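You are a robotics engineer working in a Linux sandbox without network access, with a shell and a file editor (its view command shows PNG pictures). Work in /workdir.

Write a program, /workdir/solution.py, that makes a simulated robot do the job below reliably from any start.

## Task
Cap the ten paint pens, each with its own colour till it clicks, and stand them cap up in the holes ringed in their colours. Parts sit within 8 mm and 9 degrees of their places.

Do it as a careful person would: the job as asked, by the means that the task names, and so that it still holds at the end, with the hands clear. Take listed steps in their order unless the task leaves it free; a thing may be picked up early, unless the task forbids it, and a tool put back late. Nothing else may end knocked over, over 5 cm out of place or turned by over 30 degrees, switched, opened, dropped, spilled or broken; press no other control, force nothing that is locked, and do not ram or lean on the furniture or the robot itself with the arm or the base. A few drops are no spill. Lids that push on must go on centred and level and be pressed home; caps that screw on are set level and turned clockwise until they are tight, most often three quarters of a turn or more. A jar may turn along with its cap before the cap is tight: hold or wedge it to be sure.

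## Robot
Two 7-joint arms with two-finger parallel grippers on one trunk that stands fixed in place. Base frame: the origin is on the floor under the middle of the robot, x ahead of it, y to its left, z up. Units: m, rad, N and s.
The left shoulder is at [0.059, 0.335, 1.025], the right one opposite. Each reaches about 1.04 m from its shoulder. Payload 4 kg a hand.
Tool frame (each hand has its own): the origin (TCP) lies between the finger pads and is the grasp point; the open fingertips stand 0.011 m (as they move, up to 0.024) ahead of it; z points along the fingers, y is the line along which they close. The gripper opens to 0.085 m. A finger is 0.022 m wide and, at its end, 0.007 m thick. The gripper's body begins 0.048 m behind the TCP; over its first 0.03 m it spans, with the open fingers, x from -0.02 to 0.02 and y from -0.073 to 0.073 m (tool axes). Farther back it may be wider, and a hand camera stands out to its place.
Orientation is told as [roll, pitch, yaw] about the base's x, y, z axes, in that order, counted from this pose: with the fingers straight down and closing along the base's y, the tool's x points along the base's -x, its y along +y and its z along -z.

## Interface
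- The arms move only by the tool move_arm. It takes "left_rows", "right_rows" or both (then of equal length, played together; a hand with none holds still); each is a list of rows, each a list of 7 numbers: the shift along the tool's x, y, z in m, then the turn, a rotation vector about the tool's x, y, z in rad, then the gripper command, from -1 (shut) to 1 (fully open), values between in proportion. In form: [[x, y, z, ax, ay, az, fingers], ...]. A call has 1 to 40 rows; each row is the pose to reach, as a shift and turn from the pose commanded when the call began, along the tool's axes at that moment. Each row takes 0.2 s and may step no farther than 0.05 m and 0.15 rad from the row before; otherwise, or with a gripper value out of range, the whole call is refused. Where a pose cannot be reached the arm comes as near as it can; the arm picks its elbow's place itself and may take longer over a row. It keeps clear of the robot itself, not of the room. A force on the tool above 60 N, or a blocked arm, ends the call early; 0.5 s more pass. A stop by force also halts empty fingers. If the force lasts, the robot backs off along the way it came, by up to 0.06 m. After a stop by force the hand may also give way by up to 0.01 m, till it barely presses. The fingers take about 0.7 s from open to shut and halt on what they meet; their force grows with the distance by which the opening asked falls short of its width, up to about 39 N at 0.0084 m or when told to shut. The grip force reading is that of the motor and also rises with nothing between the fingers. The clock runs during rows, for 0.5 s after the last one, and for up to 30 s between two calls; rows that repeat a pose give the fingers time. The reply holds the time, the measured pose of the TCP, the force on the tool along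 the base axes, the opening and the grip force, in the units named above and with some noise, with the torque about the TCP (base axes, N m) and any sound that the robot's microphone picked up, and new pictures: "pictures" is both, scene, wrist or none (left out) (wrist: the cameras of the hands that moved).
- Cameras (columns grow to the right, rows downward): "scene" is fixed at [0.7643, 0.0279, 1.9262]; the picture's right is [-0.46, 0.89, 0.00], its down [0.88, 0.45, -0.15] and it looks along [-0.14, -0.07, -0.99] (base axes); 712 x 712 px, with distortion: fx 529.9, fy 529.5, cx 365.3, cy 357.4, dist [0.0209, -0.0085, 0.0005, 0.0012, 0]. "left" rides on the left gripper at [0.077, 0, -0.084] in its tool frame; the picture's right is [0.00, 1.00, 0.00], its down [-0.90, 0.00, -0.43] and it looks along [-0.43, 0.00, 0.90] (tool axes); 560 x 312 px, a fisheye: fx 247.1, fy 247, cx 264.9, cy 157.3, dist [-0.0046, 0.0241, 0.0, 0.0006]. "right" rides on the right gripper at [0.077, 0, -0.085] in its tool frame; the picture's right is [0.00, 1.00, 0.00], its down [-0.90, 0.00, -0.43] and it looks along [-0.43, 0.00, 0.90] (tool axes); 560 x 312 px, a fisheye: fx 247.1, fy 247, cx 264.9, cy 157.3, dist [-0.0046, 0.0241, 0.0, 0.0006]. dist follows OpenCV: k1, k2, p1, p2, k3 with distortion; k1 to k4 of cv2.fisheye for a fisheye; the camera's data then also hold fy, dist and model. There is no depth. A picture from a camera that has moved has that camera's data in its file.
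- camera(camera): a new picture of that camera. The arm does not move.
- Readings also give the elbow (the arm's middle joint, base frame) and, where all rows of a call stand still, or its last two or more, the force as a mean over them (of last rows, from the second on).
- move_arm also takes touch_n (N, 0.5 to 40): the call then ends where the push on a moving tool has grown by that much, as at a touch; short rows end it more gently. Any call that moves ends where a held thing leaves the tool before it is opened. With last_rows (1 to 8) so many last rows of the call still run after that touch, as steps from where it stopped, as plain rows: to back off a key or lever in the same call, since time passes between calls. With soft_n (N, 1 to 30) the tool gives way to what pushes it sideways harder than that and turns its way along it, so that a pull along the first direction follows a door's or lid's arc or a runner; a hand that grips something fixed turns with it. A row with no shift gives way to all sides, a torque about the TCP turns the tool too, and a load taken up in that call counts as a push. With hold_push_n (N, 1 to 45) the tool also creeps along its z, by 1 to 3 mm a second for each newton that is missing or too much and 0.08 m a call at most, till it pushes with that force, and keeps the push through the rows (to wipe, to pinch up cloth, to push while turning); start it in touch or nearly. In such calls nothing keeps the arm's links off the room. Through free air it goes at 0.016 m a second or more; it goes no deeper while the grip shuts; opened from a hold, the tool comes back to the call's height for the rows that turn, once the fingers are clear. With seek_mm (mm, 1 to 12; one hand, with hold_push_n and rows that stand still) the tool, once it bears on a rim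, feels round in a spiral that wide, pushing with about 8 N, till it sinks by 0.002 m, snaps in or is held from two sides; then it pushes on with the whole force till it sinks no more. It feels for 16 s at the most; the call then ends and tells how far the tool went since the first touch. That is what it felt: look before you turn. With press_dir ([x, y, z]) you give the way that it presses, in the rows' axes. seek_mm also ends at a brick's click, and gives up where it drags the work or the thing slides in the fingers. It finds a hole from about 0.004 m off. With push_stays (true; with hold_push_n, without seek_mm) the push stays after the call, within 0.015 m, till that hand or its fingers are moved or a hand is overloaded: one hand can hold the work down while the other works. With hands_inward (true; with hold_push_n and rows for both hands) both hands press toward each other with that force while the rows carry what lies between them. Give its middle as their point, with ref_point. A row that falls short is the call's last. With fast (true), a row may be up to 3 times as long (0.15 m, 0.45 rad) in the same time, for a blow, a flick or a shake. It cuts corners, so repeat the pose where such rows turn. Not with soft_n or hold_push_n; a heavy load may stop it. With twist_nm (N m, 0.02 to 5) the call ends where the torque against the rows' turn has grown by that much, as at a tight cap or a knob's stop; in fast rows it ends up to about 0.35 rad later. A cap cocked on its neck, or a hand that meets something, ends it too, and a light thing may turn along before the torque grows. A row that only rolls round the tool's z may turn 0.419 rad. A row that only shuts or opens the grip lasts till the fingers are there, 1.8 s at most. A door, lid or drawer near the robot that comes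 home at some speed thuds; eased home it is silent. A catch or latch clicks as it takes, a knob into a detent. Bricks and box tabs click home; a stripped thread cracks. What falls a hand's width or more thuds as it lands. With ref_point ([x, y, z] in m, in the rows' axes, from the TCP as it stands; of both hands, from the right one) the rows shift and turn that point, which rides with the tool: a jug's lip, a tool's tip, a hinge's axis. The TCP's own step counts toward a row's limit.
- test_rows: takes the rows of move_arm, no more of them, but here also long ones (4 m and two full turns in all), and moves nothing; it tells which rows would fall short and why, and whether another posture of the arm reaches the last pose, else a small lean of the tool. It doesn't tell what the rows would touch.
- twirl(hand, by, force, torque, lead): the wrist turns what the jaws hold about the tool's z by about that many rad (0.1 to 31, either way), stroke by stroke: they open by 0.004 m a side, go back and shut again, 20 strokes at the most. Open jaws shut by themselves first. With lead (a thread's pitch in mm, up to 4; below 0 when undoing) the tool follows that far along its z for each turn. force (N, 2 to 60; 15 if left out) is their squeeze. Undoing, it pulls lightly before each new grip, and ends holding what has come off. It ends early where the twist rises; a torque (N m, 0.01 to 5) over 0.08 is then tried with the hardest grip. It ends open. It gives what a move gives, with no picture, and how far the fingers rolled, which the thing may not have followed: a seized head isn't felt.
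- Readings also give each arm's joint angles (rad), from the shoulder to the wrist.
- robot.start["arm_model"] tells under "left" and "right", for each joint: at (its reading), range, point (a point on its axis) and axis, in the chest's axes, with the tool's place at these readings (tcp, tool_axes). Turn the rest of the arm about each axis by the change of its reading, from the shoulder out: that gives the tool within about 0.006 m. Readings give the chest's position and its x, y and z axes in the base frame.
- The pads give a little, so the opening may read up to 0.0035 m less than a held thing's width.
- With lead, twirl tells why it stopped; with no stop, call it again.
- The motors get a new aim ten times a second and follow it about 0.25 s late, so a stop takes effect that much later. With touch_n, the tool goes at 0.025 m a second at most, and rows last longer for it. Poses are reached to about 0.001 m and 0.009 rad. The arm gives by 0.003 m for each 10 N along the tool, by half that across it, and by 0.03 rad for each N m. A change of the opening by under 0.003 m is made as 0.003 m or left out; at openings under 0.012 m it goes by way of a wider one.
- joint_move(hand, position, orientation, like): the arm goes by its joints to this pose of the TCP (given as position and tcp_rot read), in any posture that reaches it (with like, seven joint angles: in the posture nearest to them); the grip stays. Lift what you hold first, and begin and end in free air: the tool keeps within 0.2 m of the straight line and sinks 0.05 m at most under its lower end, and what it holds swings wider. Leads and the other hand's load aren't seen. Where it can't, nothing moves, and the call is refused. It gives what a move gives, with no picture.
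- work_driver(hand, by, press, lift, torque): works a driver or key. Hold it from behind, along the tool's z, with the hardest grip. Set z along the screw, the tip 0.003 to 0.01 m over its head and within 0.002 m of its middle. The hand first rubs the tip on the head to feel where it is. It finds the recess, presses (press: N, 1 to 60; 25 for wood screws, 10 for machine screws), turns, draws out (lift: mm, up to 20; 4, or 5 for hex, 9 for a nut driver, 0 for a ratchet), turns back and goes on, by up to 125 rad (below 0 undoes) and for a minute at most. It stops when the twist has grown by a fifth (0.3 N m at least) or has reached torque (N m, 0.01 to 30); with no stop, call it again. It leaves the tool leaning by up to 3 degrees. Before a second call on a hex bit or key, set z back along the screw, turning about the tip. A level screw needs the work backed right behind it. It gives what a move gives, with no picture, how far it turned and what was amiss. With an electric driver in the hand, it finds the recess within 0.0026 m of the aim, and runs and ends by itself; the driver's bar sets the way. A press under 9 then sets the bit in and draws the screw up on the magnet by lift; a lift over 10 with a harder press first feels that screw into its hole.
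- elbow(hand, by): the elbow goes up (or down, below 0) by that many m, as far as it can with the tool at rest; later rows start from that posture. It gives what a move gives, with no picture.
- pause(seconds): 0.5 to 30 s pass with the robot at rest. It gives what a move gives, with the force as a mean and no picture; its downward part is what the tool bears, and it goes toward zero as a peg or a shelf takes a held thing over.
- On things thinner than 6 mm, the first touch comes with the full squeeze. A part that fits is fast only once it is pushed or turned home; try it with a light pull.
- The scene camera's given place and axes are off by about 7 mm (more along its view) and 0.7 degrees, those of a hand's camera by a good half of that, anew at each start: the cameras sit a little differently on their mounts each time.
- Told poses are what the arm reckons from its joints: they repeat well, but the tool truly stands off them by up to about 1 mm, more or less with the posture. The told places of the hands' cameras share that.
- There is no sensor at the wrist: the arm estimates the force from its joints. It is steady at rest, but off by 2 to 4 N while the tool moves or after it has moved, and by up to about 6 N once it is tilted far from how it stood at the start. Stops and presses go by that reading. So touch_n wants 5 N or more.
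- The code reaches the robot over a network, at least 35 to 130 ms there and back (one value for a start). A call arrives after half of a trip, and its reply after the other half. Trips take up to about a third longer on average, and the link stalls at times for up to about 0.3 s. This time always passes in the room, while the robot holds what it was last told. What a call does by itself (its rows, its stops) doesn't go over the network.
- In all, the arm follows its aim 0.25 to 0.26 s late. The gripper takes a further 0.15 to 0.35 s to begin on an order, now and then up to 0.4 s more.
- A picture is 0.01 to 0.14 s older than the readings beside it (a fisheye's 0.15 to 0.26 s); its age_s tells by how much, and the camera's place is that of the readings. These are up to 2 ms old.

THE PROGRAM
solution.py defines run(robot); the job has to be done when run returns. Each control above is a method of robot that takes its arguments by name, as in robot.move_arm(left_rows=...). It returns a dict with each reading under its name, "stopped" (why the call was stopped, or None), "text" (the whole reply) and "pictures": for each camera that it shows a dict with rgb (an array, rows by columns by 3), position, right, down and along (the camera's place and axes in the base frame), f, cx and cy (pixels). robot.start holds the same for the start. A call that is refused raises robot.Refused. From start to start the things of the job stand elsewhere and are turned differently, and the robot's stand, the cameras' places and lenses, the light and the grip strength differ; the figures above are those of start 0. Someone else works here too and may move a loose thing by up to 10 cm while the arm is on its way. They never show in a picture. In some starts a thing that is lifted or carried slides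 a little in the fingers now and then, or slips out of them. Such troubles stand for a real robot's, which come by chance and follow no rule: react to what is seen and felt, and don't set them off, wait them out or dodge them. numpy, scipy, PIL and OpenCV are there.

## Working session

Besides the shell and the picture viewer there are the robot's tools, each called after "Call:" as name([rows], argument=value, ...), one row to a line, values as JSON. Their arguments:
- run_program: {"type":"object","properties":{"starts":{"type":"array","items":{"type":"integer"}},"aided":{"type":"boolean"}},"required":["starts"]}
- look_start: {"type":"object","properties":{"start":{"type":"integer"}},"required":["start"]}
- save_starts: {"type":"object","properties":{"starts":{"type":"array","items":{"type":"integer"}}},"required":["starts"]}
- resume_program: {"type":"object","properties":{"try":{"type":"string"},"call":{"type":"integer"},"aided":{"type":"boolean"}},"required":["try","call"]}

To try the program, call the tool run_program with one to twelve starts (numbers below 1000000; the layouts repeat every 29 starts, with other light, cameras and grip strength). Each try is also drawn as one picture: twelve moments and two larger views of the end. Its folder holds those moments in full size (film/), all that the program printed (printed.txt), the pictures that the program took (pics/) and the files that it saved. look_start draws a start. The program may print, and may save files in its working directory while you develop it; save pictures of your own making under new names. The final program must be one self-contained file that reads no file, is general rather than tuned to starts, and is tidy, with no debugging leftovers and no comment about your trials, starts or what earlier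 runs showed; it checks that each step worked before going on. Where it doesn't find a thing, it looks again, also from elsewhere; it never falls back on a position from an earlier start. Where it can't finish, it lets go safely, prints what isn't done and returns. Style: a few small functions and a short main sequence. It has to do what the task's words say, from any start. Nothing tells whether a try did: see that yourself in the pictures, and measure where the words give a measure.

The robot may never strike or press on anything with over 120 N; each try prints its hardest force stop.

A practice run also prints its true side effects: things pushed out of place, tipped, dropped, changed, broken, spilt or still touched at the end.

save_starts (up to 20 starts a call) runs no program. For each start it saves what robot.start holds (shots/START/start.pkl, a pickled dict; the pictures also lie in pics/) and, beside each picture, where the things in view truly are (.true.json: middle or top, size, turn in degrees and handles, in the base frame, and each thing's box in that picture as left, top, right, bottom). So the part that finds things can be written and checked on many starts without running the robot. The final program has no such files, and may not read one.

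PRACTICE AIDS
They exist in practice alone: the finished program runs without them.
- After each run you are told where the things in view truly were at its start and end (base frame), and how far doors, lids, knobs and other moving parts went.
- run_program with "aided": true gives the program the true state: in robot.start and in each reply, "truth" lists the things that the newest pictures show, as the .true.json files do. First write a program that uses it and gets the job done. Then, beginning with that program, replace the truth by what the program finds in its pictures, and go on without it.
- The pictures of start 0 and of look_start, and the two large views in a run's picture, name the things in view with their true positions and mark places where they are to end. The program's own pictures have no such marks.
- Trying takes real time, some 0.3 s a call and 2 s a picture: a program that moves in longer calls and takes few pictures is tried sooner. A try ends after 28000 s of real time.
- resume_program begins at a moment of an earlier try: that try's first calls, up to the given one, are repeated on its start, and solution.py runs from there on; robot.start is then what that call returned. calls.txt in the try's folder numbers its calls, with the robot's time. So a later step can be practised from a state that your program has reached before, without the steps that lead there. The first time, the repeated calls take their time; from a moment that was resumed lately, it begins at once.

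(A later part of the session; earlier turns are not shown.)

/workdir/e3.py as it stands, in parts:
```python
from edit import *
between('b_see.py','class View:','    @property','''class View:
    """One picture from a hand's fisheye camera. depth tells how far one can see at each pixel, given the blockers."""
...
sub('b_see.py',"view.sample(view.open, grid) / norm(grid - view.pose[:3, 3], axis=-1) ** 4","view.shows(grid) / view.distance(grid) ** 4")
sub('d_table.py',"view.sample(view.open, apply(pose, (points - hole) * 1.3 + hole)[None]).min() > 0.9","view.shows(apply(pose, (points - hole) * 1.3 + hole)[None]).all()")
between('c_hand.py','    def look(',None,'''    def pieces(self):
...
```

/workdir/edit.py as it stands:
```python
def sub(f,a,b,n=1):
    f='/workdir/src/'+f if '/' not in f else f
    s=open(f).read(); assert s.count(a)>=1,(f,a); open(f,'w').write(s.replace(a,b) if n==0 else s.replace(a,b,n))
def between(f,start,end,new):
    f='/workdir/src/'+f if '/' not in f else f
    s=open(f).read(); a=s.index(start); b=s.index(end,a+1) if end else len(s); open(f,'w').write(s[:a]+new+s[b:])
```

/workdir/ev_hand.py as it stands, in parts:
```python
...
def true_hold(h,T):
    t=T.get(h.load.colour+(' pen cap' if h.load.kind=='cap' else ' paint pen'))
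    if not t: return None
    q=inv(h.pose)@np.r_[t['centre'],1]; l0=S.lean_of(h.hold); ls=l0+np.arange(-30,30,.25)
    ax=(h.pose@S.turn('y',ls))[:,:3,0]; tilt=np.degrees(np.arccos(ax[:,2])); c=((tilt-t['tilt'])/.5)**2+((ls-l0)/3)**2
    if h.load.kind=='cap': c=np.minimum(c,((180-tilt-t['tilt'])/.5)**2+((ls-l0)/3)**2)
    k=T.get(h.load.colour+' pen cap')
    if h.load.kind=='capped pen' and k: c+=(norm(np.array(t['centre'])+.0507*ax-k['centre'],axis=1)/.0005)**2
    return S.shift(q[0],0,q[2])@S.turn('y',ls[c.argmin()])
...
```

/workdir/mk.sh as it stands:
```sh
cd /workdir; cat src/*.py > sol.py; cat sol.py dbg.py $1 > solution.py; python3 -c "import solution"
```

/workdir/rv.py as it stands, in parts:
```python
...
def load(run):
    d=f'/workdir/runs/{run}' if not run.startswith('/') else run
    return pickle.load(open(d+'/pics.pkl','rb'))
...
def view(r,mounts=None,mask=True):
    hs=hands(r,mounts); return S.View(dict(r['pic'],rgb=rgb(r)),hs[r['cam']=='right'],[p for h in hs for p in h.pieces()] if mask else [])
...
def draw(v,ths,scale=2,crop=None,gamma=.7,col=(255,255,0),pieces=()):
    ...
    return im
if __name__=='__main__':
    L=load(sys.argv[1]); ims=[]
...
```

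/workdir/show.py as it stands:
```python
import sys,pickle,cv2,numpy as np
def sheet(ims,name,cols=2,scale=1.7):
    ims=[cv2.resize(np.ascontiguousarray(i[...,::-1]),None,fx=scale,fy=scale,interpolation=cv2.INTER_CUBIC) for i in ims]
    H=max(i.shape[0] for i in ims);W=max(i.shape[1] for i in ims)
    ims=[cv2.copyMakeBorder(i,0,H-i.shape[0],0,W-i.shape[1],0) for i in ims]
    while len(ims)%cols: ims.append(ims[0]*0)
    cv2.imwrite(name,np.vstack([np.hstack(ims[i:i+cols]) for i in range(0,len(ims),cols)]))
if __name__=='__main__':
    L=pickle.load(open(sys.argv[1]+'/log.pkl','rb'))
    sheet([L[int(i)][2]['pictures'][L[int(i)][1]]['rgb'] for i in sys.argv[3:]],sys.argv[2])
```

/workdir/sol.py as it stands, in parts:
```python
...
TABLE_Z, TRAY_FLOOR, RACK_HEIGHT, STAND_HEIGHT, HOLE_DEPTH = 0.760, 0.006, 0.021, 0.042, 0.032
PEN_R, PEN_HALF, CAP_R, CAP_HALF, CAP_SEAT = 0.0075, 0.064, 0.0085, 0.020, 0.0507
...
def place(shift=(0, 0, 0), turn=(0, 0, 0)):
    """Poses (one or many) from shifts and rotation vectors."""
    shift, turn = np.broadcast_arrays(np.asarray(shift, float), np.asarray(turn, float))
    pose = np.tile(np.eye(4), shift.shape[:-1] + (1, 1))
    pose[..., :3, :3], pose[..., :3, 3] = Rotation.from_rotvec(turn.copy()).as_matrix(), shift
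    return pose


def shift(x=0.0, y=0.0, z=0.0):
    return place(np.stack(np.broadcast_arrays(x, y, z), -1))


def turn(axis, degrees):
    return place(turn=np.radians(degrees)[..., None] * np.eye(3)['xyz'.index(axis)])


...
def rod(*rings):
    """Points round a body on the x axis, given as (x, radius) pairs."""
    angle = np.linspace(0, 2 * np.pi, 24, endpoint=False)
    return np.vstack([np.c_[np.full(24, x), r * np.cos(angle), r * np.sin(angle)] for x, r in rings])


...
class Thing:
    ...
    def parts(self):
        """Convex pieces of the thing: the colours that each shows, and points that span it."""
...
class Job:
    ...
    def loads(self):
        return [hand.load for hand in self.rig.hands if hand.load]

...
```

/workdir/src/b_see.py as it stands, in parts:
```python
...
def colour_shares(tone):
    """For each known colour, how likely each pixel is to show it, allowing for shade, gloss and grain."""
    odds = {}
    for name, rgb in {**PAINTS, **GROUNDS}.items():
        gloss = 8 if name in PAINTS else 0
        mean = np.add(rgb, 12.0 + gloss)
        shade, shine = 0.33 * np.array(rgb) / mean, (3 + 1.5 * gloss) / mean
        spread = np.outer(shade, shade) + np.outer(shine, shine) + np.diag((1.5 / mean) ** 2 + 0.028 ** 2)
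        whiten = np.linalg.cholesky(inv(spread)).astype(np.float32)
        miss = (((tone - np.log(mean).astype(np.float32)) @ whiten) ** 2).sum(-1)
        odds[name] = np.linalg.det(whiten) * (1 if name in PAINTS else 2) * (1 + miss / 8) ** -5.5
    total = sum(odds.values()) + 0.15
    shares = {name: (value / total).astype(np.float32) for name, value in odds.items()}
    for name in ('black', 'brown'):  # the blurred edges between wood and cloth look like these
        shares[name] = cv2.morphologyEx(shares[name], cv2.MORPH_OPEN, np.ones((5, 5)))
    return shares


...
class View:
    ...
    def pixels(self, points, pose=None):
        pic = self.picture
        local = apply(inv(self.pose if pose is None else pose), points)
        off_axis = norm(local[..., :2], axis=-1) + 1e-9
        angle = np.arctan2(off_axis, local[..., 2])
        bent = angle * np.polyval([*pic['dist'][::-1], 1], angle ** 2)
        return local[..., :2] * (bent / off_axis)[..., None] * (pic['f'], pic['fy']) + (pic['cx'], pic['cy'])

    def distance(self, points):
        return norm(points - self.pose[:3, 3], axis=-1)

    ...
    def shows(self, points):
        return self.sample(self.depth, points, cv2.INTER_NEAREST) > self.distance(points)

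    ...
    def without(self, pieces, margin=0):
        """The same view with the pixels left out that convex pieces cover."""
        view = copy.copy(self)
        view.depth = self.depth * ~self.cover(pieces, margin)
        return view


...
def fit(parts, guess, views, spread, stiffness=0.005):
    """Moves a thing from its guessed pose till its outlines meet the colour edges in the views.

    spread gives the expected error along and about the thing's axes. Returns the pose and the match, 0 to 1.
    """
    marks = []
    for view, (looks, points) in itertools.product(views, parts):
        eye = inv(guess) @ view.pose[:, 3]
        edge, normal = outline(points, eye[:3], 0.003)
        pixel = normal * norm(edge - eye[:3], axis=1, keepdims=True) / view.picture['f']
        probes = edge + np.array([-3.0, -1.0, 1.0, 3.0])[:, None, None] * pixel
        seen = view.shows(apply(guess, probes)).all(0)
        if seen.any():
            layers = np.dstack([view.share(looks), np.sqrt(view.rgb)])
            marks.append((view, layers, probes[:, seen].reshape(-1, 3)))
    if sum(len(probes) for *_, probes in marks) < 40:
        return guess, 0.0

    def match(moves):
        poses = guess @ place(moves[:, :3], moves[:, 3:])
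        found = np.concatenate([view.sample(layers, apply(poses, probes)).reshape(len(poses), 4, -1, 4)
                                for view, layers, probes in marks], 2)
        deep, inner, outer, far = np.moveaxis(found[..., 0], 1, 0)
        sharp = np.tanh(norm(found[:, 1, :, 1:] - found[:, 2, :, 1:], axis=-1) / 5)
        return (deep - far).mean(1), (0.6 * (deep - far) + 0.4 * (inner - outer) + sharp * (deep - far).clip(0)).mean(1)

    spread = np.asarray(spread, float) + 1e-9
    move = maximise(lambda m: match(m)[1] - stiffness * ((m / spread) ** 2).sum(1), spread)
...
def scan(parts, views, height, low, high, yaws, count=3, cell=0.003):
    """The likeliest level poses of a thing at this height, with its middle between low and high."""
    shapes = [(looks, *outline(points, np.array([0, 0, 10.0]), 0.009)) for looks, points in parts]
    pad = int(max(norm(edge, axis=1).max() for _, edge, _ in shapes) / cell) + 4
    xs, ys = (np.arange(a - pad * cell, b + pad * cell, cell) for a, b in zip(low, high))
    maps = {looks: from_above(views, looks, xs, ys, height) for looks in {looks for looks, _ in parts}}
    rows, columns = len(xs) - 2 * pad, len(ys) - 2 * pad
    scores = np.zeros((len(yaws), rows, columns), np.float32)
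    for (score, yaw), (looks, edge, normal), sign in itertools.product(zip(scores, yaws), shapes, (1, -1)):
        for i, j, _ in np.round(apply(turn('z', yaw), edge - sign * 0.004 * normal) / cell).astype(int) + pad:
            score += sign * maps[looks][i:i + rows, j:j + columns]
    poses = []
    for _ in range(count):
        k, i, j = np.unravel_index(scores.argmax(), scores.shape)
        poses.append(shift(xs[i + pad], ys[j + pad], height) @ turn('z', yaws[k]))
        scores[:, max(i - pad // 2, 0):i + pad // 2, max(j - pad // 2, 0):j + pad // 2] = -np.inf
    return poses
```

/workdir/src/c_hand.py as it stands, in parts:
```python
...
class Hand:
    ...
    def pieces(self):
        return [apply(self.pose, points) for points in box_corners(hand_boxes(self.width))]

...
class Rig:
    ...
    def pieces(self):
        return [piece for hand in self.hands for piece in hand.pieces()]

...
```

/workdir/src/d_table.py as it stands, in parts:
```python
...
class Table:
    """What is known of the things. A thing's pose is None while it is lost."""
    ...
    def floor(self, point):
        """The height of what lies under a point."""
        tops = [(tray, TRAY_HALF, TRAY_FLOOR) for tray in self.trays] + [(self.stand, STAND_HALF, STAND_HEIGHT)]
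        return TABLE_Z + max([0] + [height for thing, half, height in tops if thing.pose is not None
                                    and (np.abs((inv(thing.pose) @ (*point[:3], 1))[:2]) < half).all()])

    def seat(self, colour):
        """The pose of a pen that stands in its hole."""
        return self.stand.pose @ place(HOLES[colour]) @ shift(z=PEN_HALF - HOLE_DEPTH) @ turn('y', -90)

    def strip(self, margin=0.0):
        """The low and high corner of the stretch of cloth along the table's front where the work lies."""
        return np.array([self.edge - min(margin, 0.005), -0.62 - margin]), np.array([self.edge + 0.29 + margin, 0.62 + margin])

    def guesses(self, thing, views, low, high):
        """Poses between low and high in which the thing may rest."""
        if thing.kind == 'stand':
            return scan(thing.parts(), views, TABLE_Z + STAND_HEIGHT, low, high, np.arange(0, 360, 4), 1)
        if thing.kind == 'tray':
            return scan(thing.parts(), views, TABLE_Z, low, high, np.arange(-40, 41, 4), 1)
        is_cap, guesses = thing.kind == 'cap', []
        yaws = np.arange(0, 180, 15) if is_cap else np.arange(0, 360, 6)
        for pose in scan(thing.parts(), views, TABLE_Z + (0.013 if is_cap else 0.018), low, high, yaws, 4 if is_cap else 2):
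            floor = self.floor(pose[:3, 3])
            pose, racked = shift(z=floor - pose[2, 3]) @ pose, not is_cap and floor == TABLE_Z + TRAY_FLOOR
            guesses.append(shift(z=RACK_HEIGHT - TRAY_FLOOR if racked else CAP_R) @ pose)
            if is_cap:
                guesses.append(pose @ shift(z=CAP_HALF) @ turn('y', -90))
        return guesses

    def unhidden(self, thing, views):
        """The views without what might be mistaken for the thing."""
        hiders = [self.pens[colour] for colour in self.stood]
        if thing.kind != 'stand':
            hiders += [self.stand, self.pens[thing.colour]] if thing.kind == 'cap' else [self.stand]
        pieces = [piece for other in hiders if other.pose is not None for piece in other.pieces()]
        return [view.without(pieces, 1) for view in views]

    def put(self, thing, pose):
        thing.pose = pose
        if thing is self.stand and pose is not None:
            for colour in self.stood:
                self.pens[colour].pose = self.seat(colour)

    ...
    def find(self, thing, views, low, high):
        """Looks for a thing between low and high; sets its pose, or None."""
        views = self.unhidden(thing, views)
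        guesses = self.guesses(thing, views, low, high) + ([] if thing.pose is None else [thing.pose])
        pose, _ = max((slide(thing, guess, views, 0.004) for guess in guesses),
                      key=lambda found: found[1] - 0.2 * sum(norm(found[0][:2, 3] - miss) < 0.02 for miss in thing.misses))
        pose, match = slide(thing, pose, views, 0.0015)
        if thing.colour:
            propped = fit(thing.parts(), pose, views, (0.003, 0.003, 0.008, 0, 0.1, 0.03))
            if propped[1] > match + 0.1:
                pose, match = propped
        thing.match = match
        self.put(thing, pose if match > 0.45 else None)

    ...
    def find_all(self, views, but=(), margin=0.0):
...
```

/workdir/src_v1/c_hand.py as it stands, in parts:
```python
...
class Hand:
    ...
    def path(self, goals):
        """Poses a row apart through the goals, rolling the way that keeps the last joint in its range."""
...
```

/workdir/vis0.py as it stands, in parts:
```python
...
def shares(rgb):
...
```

View /workdir/v/a.png

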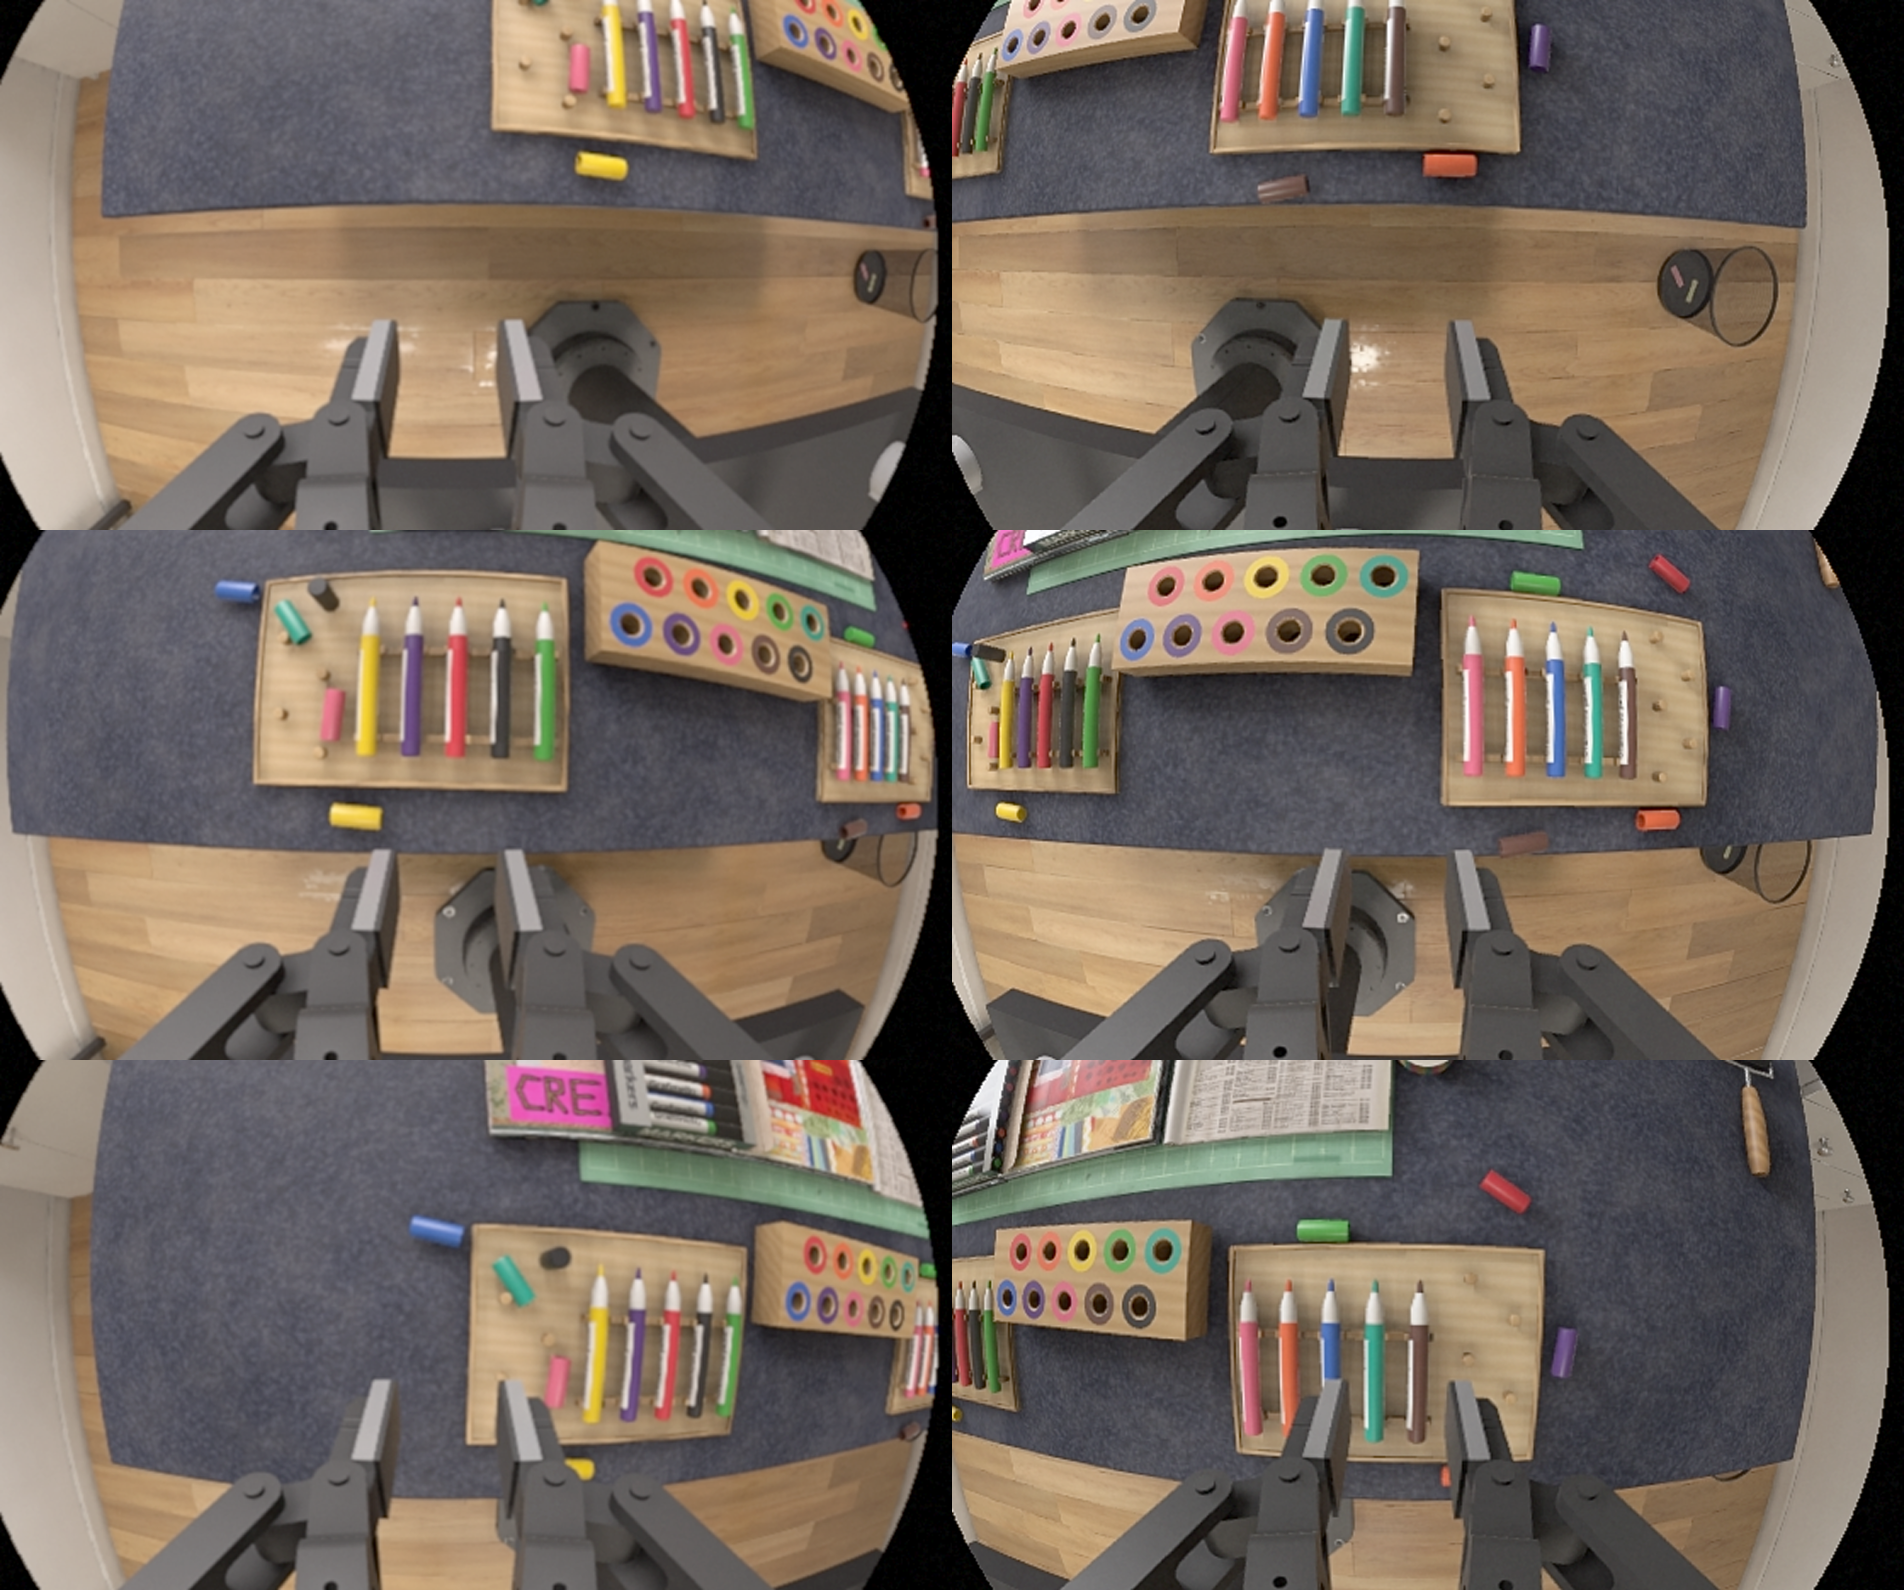

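```bash
cd /workdir && python3 - <<'E'
from rv import *
import os
for run in sorted(os.listdir('runs')):
    f=f'runs/{run}/pics.pkl'
    if not os.path.exists(f): continue
    L=load(run)
    try:
        tags=[r['tag'] for r in L]
        print(run,len(L),tags[:13].count('survey'),tags.count('survey'),tags.count('sight_grip'),'things' in L[0], L[0]['truth'] is not None, np.abs(L[-1]['hands'][0]['mount']-np.eye(4)).max()>0)
    except Exception as e: print(run,e)
E
grep -h "find black\|find brown" runs/011*/log.txt | sed 's/  */ /g' | cut -c1-120 | awk '{k=$6 $7; c[k]++; if (NR%9==0) print}' | head -50
```

```text
009_start0 15 4 4 2 True True True
009_start13 15 4 4 2 True True True
009_start25 15 4 4 2 True True True
010_start0 53 8 8 7 True True True
010_start11 43 4 12 13 True True True
010_start13 46 4 4 6 True True True
010_start25 46 4 8 6 True True True
011_start1 341 6 228 22 True True True
011_start11 219 6 96 27 True True True
011_start2 48 13 48 0 True True False
011_start25 359 6 246 20 True True True
011_start3 67 6 6 10 True True True
011_start5 190 12 48 29 True True True
011_start6 347 6 234 20 True True True
011_start7 360 6 252 21 True True True
 1523 709.5 c429 p136 find black pen None match 0.40 err None
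 1649 776.1 c465 p160 find black cap [767.6 197.3 768.5 82.3 0. ] match 0.66 err None
 1816 866.8 c515 p191 find black pen None match 0.38 err None
 1933 931.9 c551 p215 find black cap [761. 202.6 780.4 91.6 6.5] match 0.61 err None
 2093 1017.9 c597 p245 find black pen None match 0.39 err None
 2241 1082.7 c633 p269 find black cap [764.2 203.2 780.5 92.8 6.5] match 0.67 err None
 2416 1161.8 c678 p299 find black pen None match 0.38 err None
 2564 1226.0 c714 p323 find black cap [760.9 203.3 780.5 95. 6.4] match 0.75 err None
 177 31.8 c18 p12 find brown cap [ 721.7 -153. 768.5 112.1 -0. ] match 0.75 err None
 1517 702.1 c419 p135 find black cap [687.1 537.8 768.5 179.6 0. ] match 0.55 err None
 1911 928.0 c547 p199 find black capped pen [810.3 402.3 768.5 -83.8 -0. ] match 0.49 err [240.3 391.3 -55.5]
 1466 663.0 c394 p124 find black cap [727.2 339.6 768.5 0.2 -0. ] match 0.81 err None
 1633 742.5 c439 p154 find black pen None match 0.45 err None
 1751 805.7 c475 p178 find black cap [726.5 339.7 768.5 0.3 0. ] match 0.77 err None
 1904 891.5 c522 p209 find black pen None match 0.33 err None
 2025 958.2 c558 p233 find black cap [ 726.6 339.6 768.5 -179.4 -0. ] match 0.75 err None
 2188 1041.7 c604 p263 find black pen None match 0.34 err None
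 2348 1108.8 c640 p287 find black cap [ 727.1 339.7 768.5 -179.7 0. ] match 0.80 err None
 2534 1191.3 c685 p317 find black pen None match 0.35 err None
 2688 1257.7 c721 p341 find black cap [ 726.8 339.6 768.5 -179.6 -0. ] match 0.78 err None
 133 28.6 c18 p12 find brown cap [ 541.4 -400.4 789.1 120.9 85.3] match 0.71 err None
 1106 507.1 c300 p102 find black pen [817.1 240.3 768.5 91.7 0. ] match 0.48 err [194.1 16.3 -12.5]
 1733 809.8 c479 p161 find black cap [726. 367.3 768.5 91.4 0. ] match 0.69 err None
 1536 701.8 c412 p130 find black cap [ 577.5 388.4 768.5 -178.7 -0. ] match 0.60 err None
 1700 784.9 c457 p160 find black pen None match 0.38 err None
 1829 851.3 c493 p184 find black cap [576.8 388.5 768.5 179.6 0. ] match 0.59 err None
 1973 933.6 c538 p214 find black pen None match 0.36 err None
 2096 1000.5 c574 p238 find black cap [ 577. 388.9 768.5 -179.3 -0. ] match 0.62 err None
 2277 1084.6 c620 p268 find black pen None match 0.37 err None
 2442 1157.5 c661 p293 find black cap [ 577.4 388.6 768.5 -178.2 0. ] match 0.64 err None
 2625 1236.7 c706 p323 find black pen None match 0.34 err None
 2774 1300.2 c742 p347 find black cap [577.2 389. 768.5 179.9 -0. ] match 0.60 err None
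 1518 701.1 c399 p130 find black pen None match 0.38 err None
 1657 773.3 c437 p155 find black cap [813.7 197.8 768.5 88.5 -0. ] match 0.59 err None
 1816 857.0 c482 p185 find black pen None match 0.38 err None
 1932 923.3 c518 p209 find black cap [817.4 196.6 768.5 86.7 0. ] match 0.69 err None
 2086 1007.9 c563 p239 find black pen [814.5 126.3 768.5 -87.6 -0. ] match 0.48 err [191.5 -46.7 -12.5]
 2246 1082.3 c602 p264 find black cap [815.8 197. 768.5 81. 0. ] match 0.67 err None
 2422 1166.0 c647 p294 find black pen None match 0.36 err None
 2571 1232.8 c683 p318 find black cap [815.6 197.4 768.5 83.2 0. ] match 0.59 err None
 2757 1314.1 c728 p348 find black pen None match 0.39 err None
```

```bash
cd /workdir && cat > ev_find.py <<'E'
"""true vs best false match on survey sets"""
from rv import *
from numpy.linalg import inv,norm
import multiprocessing as mp,time,re,os
cv2.setNumThreads(1)
def work(run):
    L=load(run); tags=[r['tag'] for r in L]
    k=tags.index('sight_grip'); m=[h['mount'] for h in L[k]['hands']]
    vs=[view(r,m) for r in L[k-12:k-6]]; T={t['name']:t for r in L[:k] for t in r['truth'] or []}
    st=pickle.load(open(f'runs/{run}/states.pkl','rb')); edge=pickle.loads(st[min(st)])[1]
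    tb=S.Table(edge); t0=time.time(); tb.find_all(vs); out=[]
    for th in [*tb.pens.values(),*tb.caps.values()]:
        t=T.get(th.colour+(' pen cap' if th.kind=='cap' else ' paint pen')); p=th.pose; m1=th.match
        err=None if t is None or p is None else (p[:3,3]-t['centre'])*1e3
        if p is None and t is not None: p=S.place(t['centre'])@S.turn('z',t['yaw']+90)
        if p is None: out.append((run,th.colour,th.kind,m1,err,0,None,None)); continue
        th.pose=p; hid=[v.without(th.pieces(),6) for v in vs]; o=S.Thing(th.kind,th.colour)
        old=tb.put; tb.put=lambda a,b:None
        tb.find(o,hid,*tb.strip(.12)); tb.put=old
        out.append((run,th.colour,th.kind,m1,err,o.match,o.last[:3,3]-(edge,0,0),p))
    return out
if __name__=='__main__':
    runs=sys.argv[1:] or [f'011_start{n}' for n in (1,3,5,6,7,11,25)]
    with mp.Pool(2) as p: R=sum(p.map(work,runs,1),[])
    pickle.dump(R,open('cache/find.res','wb'))
    for kind in('pen','cap'):
        for c in S.PAINTS:
            X=[x for x in R if x[1]==c and x[2]==kind]; e=[norm(x[4]) for x in X if x[4] is not None]
            print(kind,'%-7s'%c,'true',' '.join('%2d'%(100*x[3]) for x in X),' false',' '.join('%2d'%(100*x[5]) for x in X),' err %.1f'%max(e,default=0))
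E
python3 - <<'E'
import sys; sys.path.insert(0,'/workdir')
from edit import *
sub('d_table.py',"        thing.match = match\n        self.put(thing, pose if","        thing.match = match; thing.last = pose\n        self.put(thing, pose if")
E
bash mk.sh; time python3 ev_find.py
```

```text
pen red     true 78 79 82 76 77 76 81  false 36 46 25 27 26 31 35  err 1.5
pen orange  true 68 68 72 62 63 63 69  false 43 36 33 41 37 26 27  err 2.0
pen yellow  true 82 88 93 85 88 91 82  false 30 37 23 36 40 34 42  err 1.7
pen green   true 82 85 86 79 82 76 86  false 43 39 40 27 42 34 38  err 1.3
pen teal    true 73 73 77 69 67 65 81  false 28 37 26 44 35 37 39  err 1.9
pen blue    true 69 76 75 77 79 64 75  false 39 43 42 34 26 31 48  err 5.7
pen purple  true 83 84 85 82 83 84 85  false 36 45 33 38 46 34 32  err 1.5
pen pink    true 77 71 80 74 71 68 75  false 32 37 41 34 33 35 28  err 1.8
pen brown   true 54 52 60 51 48 54 58  false 26 30 24 24 13 26 24  err 2.0
pen black   true 46 55 48 45 44 49 44  false 48 53 46 44 43 42 41  err 2.9
cap red     true 99 96 91 97 82 94 91  false 30 36  9 54 41 38 49  err 2.6
cap orange  true 94 95 96 99 99 99 69  false 38 45 14 53 25 58 56  err 1.6
cap yellow  true 96 99 99 99 98 91 98  false 56 26 71 83 78 25 30  err 1.2
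cap green   true 92 90 97 98 98 98 96  false 22 34  1 23 22 20 25  err 1.5
cap teal    true 87 99 95 99 98 96 96  false  4  7 13  3  2 15  3  err 1.8
cap blue    true 91 97 99 93 98 94 99  false 22 27  0 30 24 45 23  err 0.0
cap purple  true 94 89 95 99 91 88 99  false  0  0  7  0 23 22  5  err 0.0
cap pink    true 81 91 97 99 65 91 98  false 46 79 31 56 32 34 68  err 0.0
cap brown   true 79 68 46 67 76 75 77  false 25  4  0  0 19  0 19  err 0.0
cap black   true 28 55 62 77 25 56 61  false  0 59 58 44  0 63 47  err 0.0
real	4m25.736s
user	7m7.263s
sys	0m4.745s
```

```bash
cd /workdir && cat > t46.py <<'E'
from rv import *
from numpy.linalg import norm,inv
R=pickle.load(open('cache/find.res','rb')); ims=[]
col,kind=sys.argv[1:3]
for x in R:
    if x[1]==col and x[2]==kind:
        run=x[0]; L=load(run); tags=[r['tag'] for r in L]; k=tags.index('sight_grip'); m=[h['mount'] for h in L[k]['hands']]
        p=x[7]
        if p is None:
            p=next((t[2] for r in L for t in r['things'] if t[:2]==(kind,col)),None)
        print(run,x[3],p[:3,3]*1e3,p[2,0])
        vs=[view(r,m) for r in L[k-12:k-6]]; vs=[v for v in vs if v.shows(p[None,None,:3,3])[0,0]]; vs.sort(key=lambda v:v.distance(p[:3,3]))
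        for v in vs[:2]:
            w=110 if kind=='pen' else 70
            a=draw(v,[],3,(p[:3,3],70,w)); c=v.pixels(p[None,:3,3])[0]
            cl=np.dstack([v.shares['black'],v.shares['white'],v.shares['cloth']])+v.shares['brown'][...,None]*(.7,0,.7)
            b=cv2.resize(cv2.getRectSubPix((255*cl).clip(0,255).astype(np.uint8),(70,w),tuple(map(float,c))),None,fx=3,fy=3,interpolation=0)
            ims+=[a,b]
sheet(ims,'v/a.png',8,1)
E
python3 t46.py black cap && cp v/a.png v/b.png && python3 t46.py black pen
```

```text
011_start1 0.2805439 [767.9 109.2 780. ] 1.0
011_start3 0.5522919 [487.5 375.  774.5] -1.5801997390643296e-10
011_start5 0.62068087 [726.1 366.9 768.5] 2.7910912929548343e-11
011_start6 0.77711356 [577.8 386.4 768.5] -5.577470846538438e-11
011_start7 0.2575712 [815.4 199.1 768.5] -2.874166858622594e-10
011_start11 0.5627711 [687.  536.6 768.5] -4.386848896803189e-10
011_start25 0.61664563 [726.6 336.4 768.5] 3.176614036594248e-11
011_start1 0.46414554 [584.6 141.  781. ] -1.0659876362383885e-10
011_start3 0.5505794 [550.6 208.6 781. ] 1.0371738411052281e-10
011_start5 0.4842409 [625.  222.2 781. ] 9.594693488888219e-11
011_start6 0.4500506 [573.4 172.2 781. ] -4.659102445216516e-13
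011_start7 0.4434178 [623. 171. 781.] 0.0
011_start11 0.49321797 [625.7 322.  781. ] 6.885105247164397e-11
011_start25 0.44491032 [723. 121. 781.] 0.0
```

View /workdir/v/a.png

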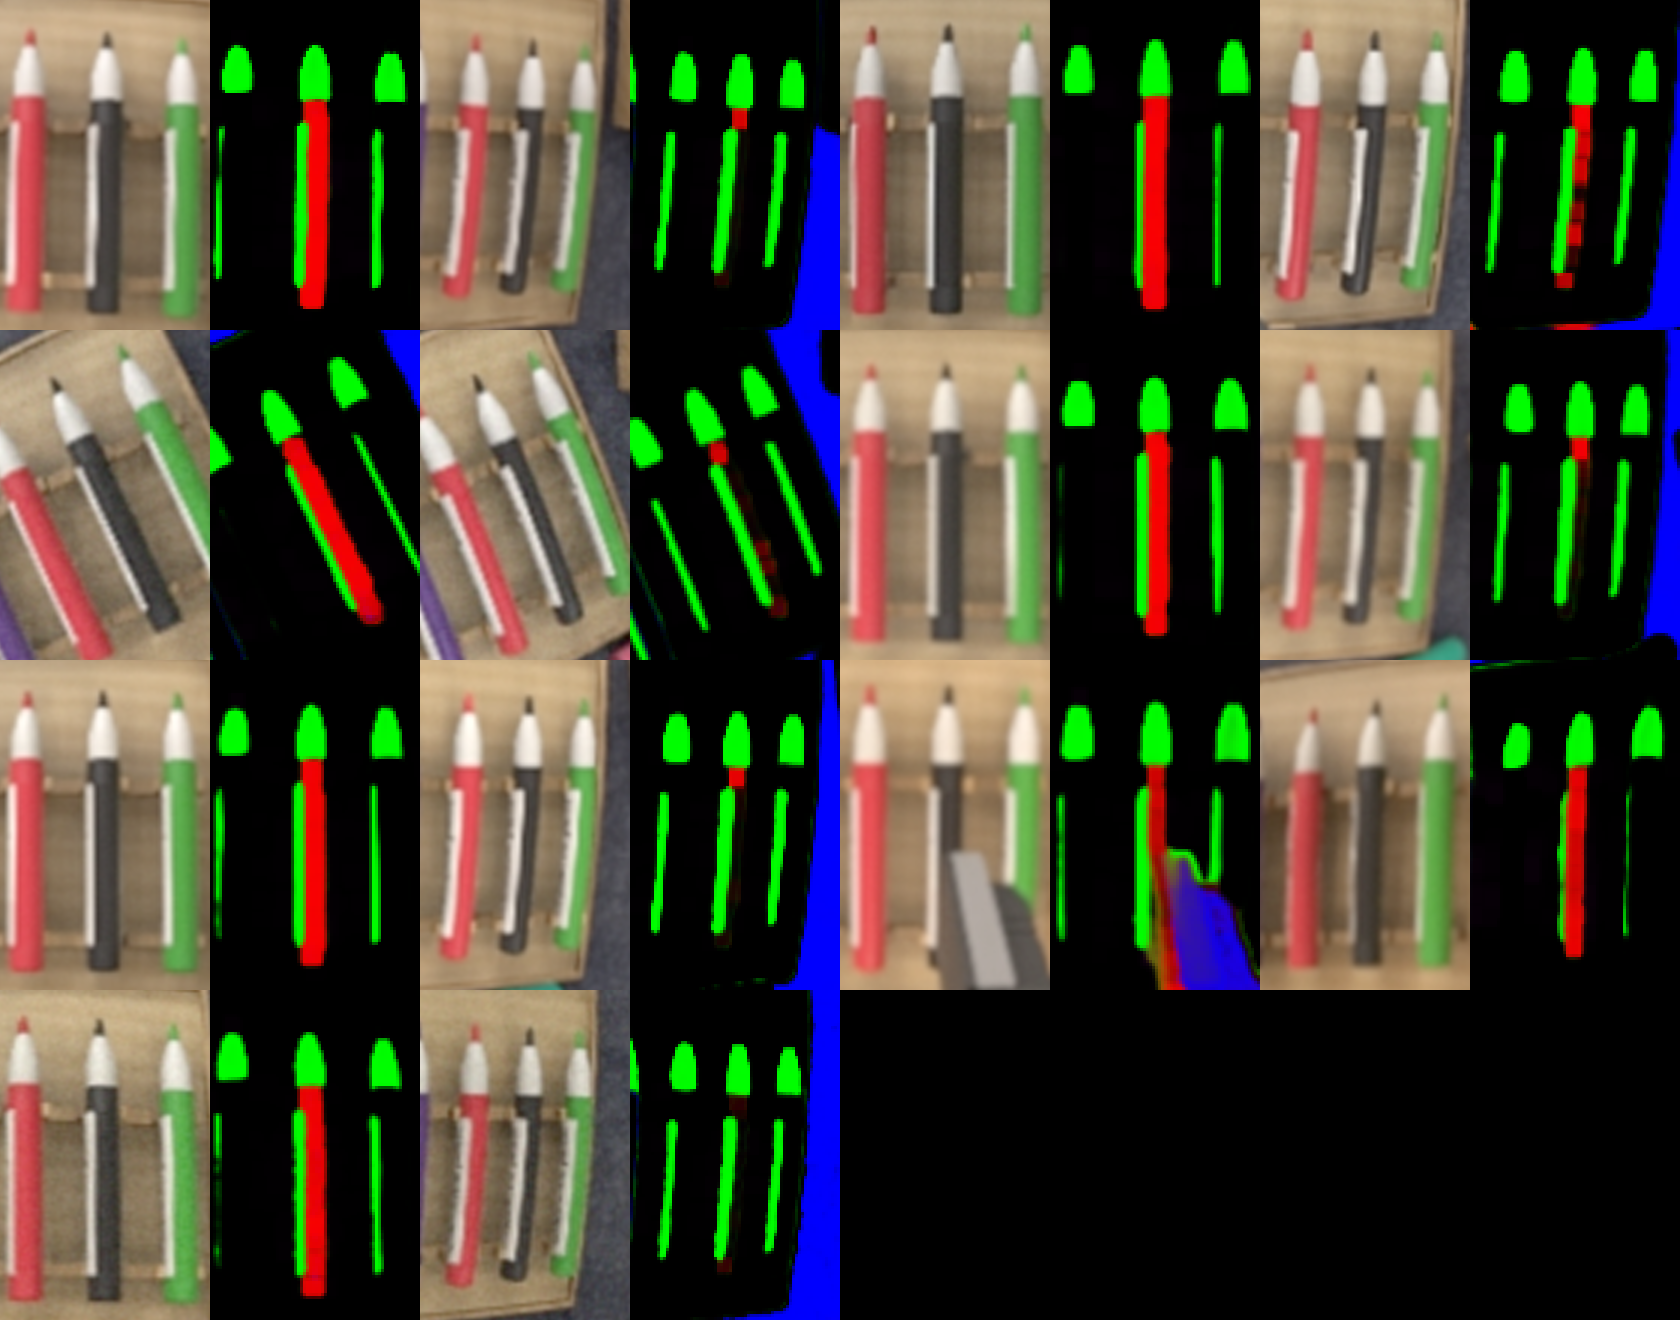

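View /workdir/v/b.png

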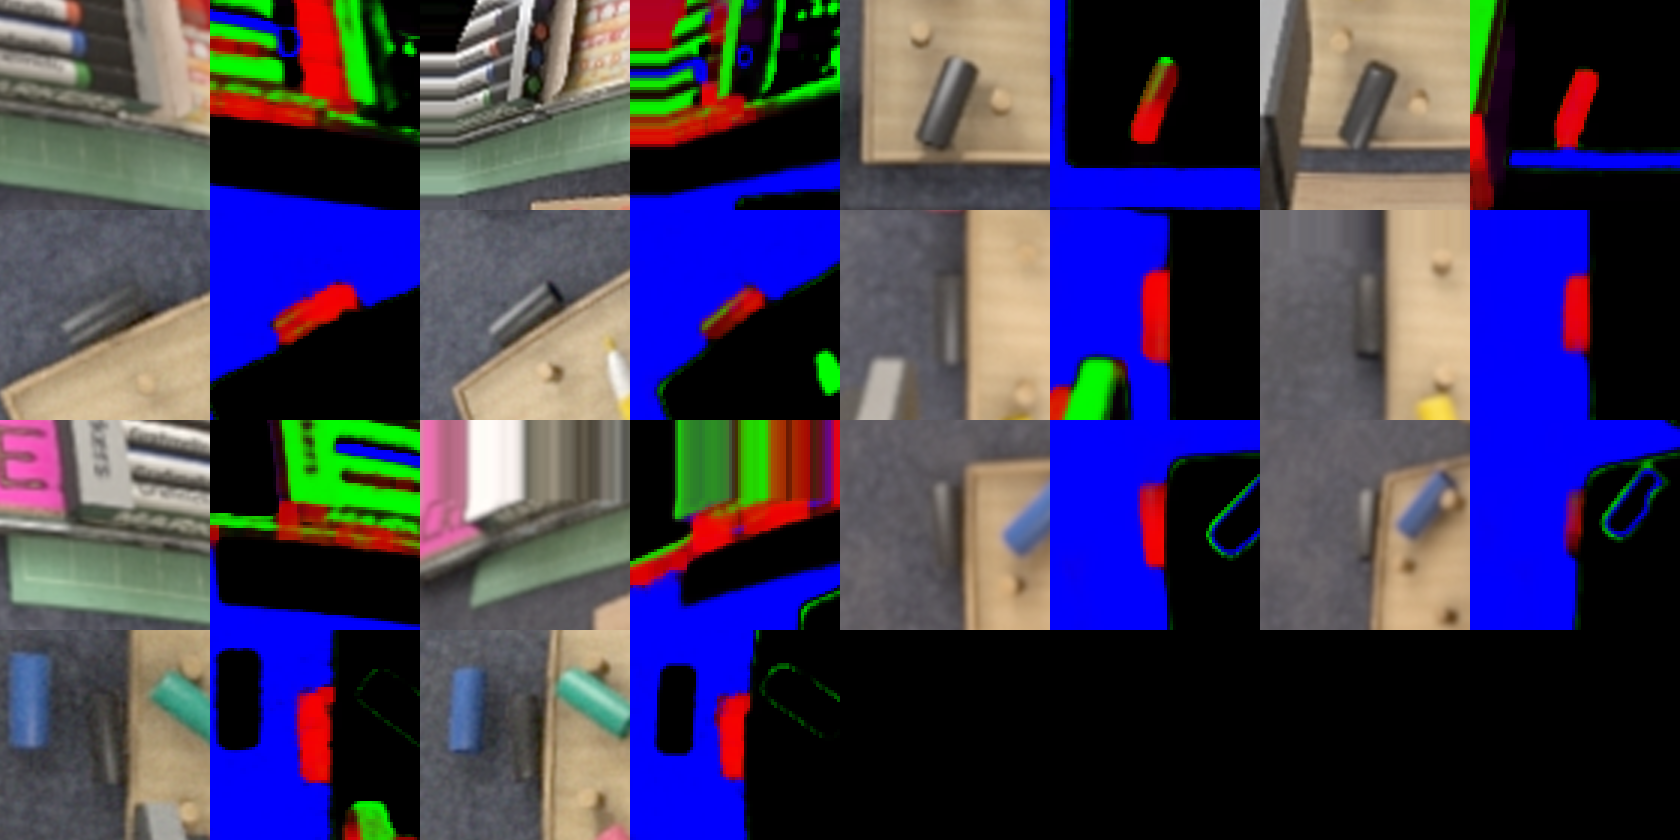

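```bash
cd /workdir && python3 - <<'E'
from edit import *
sub('b_see.py',"""    for name in ('black', 'brown'):  # the blurred edges between wood and cloth look like these
        shares[name] = cv2.morphologyEx(shares[name], cv2.MORPH_OPEN, np.ones((5, 5)))
""","""    sides = shares['cloth'], 1 - shares['cloth'] - shares['black'] - shares['brown']
    for name in ('black', 'brown'):  # the blurred edge between cloth and anything brighter looks like these
        shares[name] *= 1 - np.minimum(*(cv2.dilate(side, np.ones((5, 5))) for side in sides))
""")
sub('b_see.py',"""    marks = []
    for view""","""    marks, weights = [], []
    for view""")
sub('b_see.py',"""            marks.append((view, layers, probes[:, seen].reshape(-1, 3)))
    if sum(len(probes) for *_, probes in marks) < 40:
        return guess, 0.0
""","""            marks.append((view, layers, probes[:, seen].reshape(-1, 3)))
            weights += [max(norm(eye[:3]), 0.2) ** -4] * seen.sum()
    if len(weights) < 10:
        return guess, 0.0
    weights = np.divide(weights, sum(weights))
""")
sub('b_see.py',"return (deep - far).mean(1), (0.6 * (deep - far) + 0.4 * (inner - outer) + sharp * (deep - far).clip(0)).mean(1)",
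"return (deep - far) @ weights, (0.6 * (deep - far) + 0.4 * (inner - outer) + sharp * (deep - far).clip(0)) @ weights")
sub('b_see.py',"scores[:, max(i - pad // 2, 0):i + pad // 2, max(j - pad // 2, 0):j + pad // 2] = -np.inf","scores[:, max(i - 8, 0):i + 9, max(j - 8, 0):j + 9] = -np.inf")
between('d_table.py',"        is_cap, guesses = thing.kind == 'cap', []","    def unhidden","""        if thing.kind == 'cap':
            end = [((thing.colour,), rod((0, CAP_R))[:, ::-1])]
            return ([self.resting(pose, CAP_R) for pose in scan(thing.parts(), views, TABLE_Z + 0.011, low, high, np.arange(0, 180, 15), 4)]
                    + [self.resting(pose, CAP_HALF) @ turn('y', -90) for pose in scan(end, views, TABLE_Z + 0.036, low, high, [0], 3)])
        return [self.resting(pose, RACK_HEIGHT - TRAY_FLOOR if self.floor(pose[:3, 3]) == TABLE_Z + TRAY_FLOOR else CAP_R)
                for pose in scan(thing.parts(), views, TABLE_Z + 0.018, low, high, np.arange(0, 360, 6), 3)]

""")
sub('d_table.py',"    def seat(self","""    def resting(self, pose, height):
        \"\"\"The pose moved up or down to this height over what lies under it.\"\"\"
        return shift(z=self.floor(pose[:3, 3]) + height - pose[2, 3]) @ pose

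    def seat(self""")
E
bash mk.sh; time python3 ev_find.py
```

```text
pen red     true 77 78 80 75 77 75 80  false 39 44 29 25 24 34 34  err 1.4
pen orange  true 76 78 81 73 72 78 78  false 39 37 33 38 37 26 25  err 2.1
pen yellow  true 82 87 92 84 88 91 82  false 35 44 21 36 44 35 37  err 1.7
pen green   true 78 85 85 78 81 73 85  false 36 43 38 40 41 34 37  err 1.2
pen teal    true 84 80 83 81 78 78 84  false 33 37 24 42 36 40 39  err 2.2
pen blue    true 79 82 84 76 74 79 84  false 38 38 40 41 31 34 41  err 2.6
pen purple  true 84 83 84 82 83 83 85  false 40 40 30 38 40 33 28  err 1.4
pen pink    true 82 78 86 80 76 77 81  false 38 37 39 40 39 35 33  err 2.0
pen brown   true 73 71 73 69 69 72 69  false 38 37 35 39 38 36 37  err 2.1
pen black   true 75 77 76 71 73 67 76  false 55 55 48 46 53 53 60  err 2.3
cap red     true 99 98 91 97 76 98 91  false 26 56  8 25 46 42 57  err 2.3
cap orange  true 98 92 96 97 99 99 81  false 22 32 15 40 21 37 42  err 1.6
cap yellow  true 96 99 99 99 99 89 98  false 66  4 81 62 98 77 75  err 1.1
cap green   true 87 98 97 97 99 98 98  false 27 21  1 21 28 18 19  err 1.5
cap teal    true 96 99 94 99 98 97 98  false  5  6 11  7  4 14  3  err 1.7
cap blue    true 98 98 99 94 99 96 99  false 24 74 71 65 26 27 22  err 0.0
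cap purple  true 94 95 93 99 87 88 99  false 16 18  7 19 17 20 10  err 0.0
cap pink    true 92 93 97 99 76 92 99  false 56 47 24 42 38 28 42  err 0.0
cap brown   true 86 68 75 83 85 80 90  false 46 28 31 31 34 50 56  err 0.0
cap black   true 41 76 70 75 59 69 84  false  0 59 53 60 65 59 57  err 0.0
real	4m41.406s
user	7m54.069s
sys	0m5.548s
```

```bash
cd /workdir && python3 - <<'E'
from rv import *
R=pickle.load(open('cache/find.res','rb'))
for x in R:
    if x[5]>.52: print(x[0][9:],x[1],x[2],'%.2f'%x[5],x[6]*1e3, ' true',None if x[7] is None else x[7][:3,3]*1e3)
E
python3 t46.py black cap
```

```text
1 black pen 0.56 [319.4 265.5 768.5]  true [584.3 141.2 781. ]
1 yellow cap 0.66 [ 89.5 237.9 786.2]  true [473.6 255.8 768.5]
1 pink cap 0.57 [354.6 275.4 776.6]  true [555.  273.6 774.5]
3 black pen 0.55 [312.4 343.1 768.5]  true [550.7 208.8 781. ]
3 red cap 0.56 [409.2  88.6 777.2]  true [ 474.7 -367.6  768.5]
3 blue cap 0.74 [ 117.6 -251.3  786.1]  true [672.8 317.3 768.5]
3 black cap 0.60 [319.7 283.7 768.5]  true [487.9 375.1 774.5]
5 yellow cap 0.82 [ 87.8 328.3 786. ]  true [625.4 363.5 786. ]
5 blue cap 0.71 [ 100.7 -247.5  786. ]  true [648.5 435.3 768.5]
5 black cap 0.54 [331.  219.1 768.5]  true [725.8 366.9 768.5]
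6 yellow cap 0.63 [135.5 266.2 785.7]  true [510.9 349.8 774.5]
6 blue cap 0.66 [ 171.  -307.3  786.9]  true [643.1 338.5 774.5]
6 black cap 0.61 [ 361.7 -131.6  768.5]  true [577.8 385.  768.5]
7 black pen 0.54 [319.8 263.9 768.5]  true [623.3 172.7 781. ]
7 yellow cap 0.99 [ 88.5 269.8 779.9]  true [642.1 353.7 774.5]
7 black cap 0.66 [ 395.5 -131.2  768.5]  true [689.1 311.7 783.5]
11 black pen 0.54 [325.1 194.3 768.5]  true [625.  322.2 781. ]
11 yellow cap 0.77 [ 75.7 420.7 772.5]  true [743.  447.  768.5]
11 black cap 0.59 [313.6 450.2 768.5]  true [686.8 536.6 768.5]
25 black pen 0.60 [331.9 214.9 768.5]  true [724.  121.8 781. ]
25 red cap 0.57 [ 420.1 -118.4  768.5]  true [ 726.4 -450.8  774.5]
25 yellow cap 0.76 [ 86.4 220.1 793.3]  true [626.6 225.6 768.5]
25 brown cap 0.57 [403.3 189.8 768.5]  true [ 744.5 -484.3  774.5]
25 black cap 0.58 [330.1 248.4 768.5]  true [726.8 336.5 768.5]
011_start1 0.4153268215951492 [767.9 109.2 780. ] 1.0
011_start3 0.7605481233783762 [487.9 375.1 774.5] -4.513449053458628e-11
011_start5 0.7036265634700146 [725.8 366.9 768.5] -7.578003555060951e-10
011_start6 0.7550320978247803 [577.8 385.  768.5] 5.760064078026315e-10
011_start7 0.5950343882815914 [689.1 311.7 783.5] 0.993513188500274
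011_start11 0.6938448719925998 [686.8 536.6 768.5] -1.7693334106534082e-10
011_start25 0.8428192996242041 [726.8 336.5 768.5] 2.1078044709855228e-09
```

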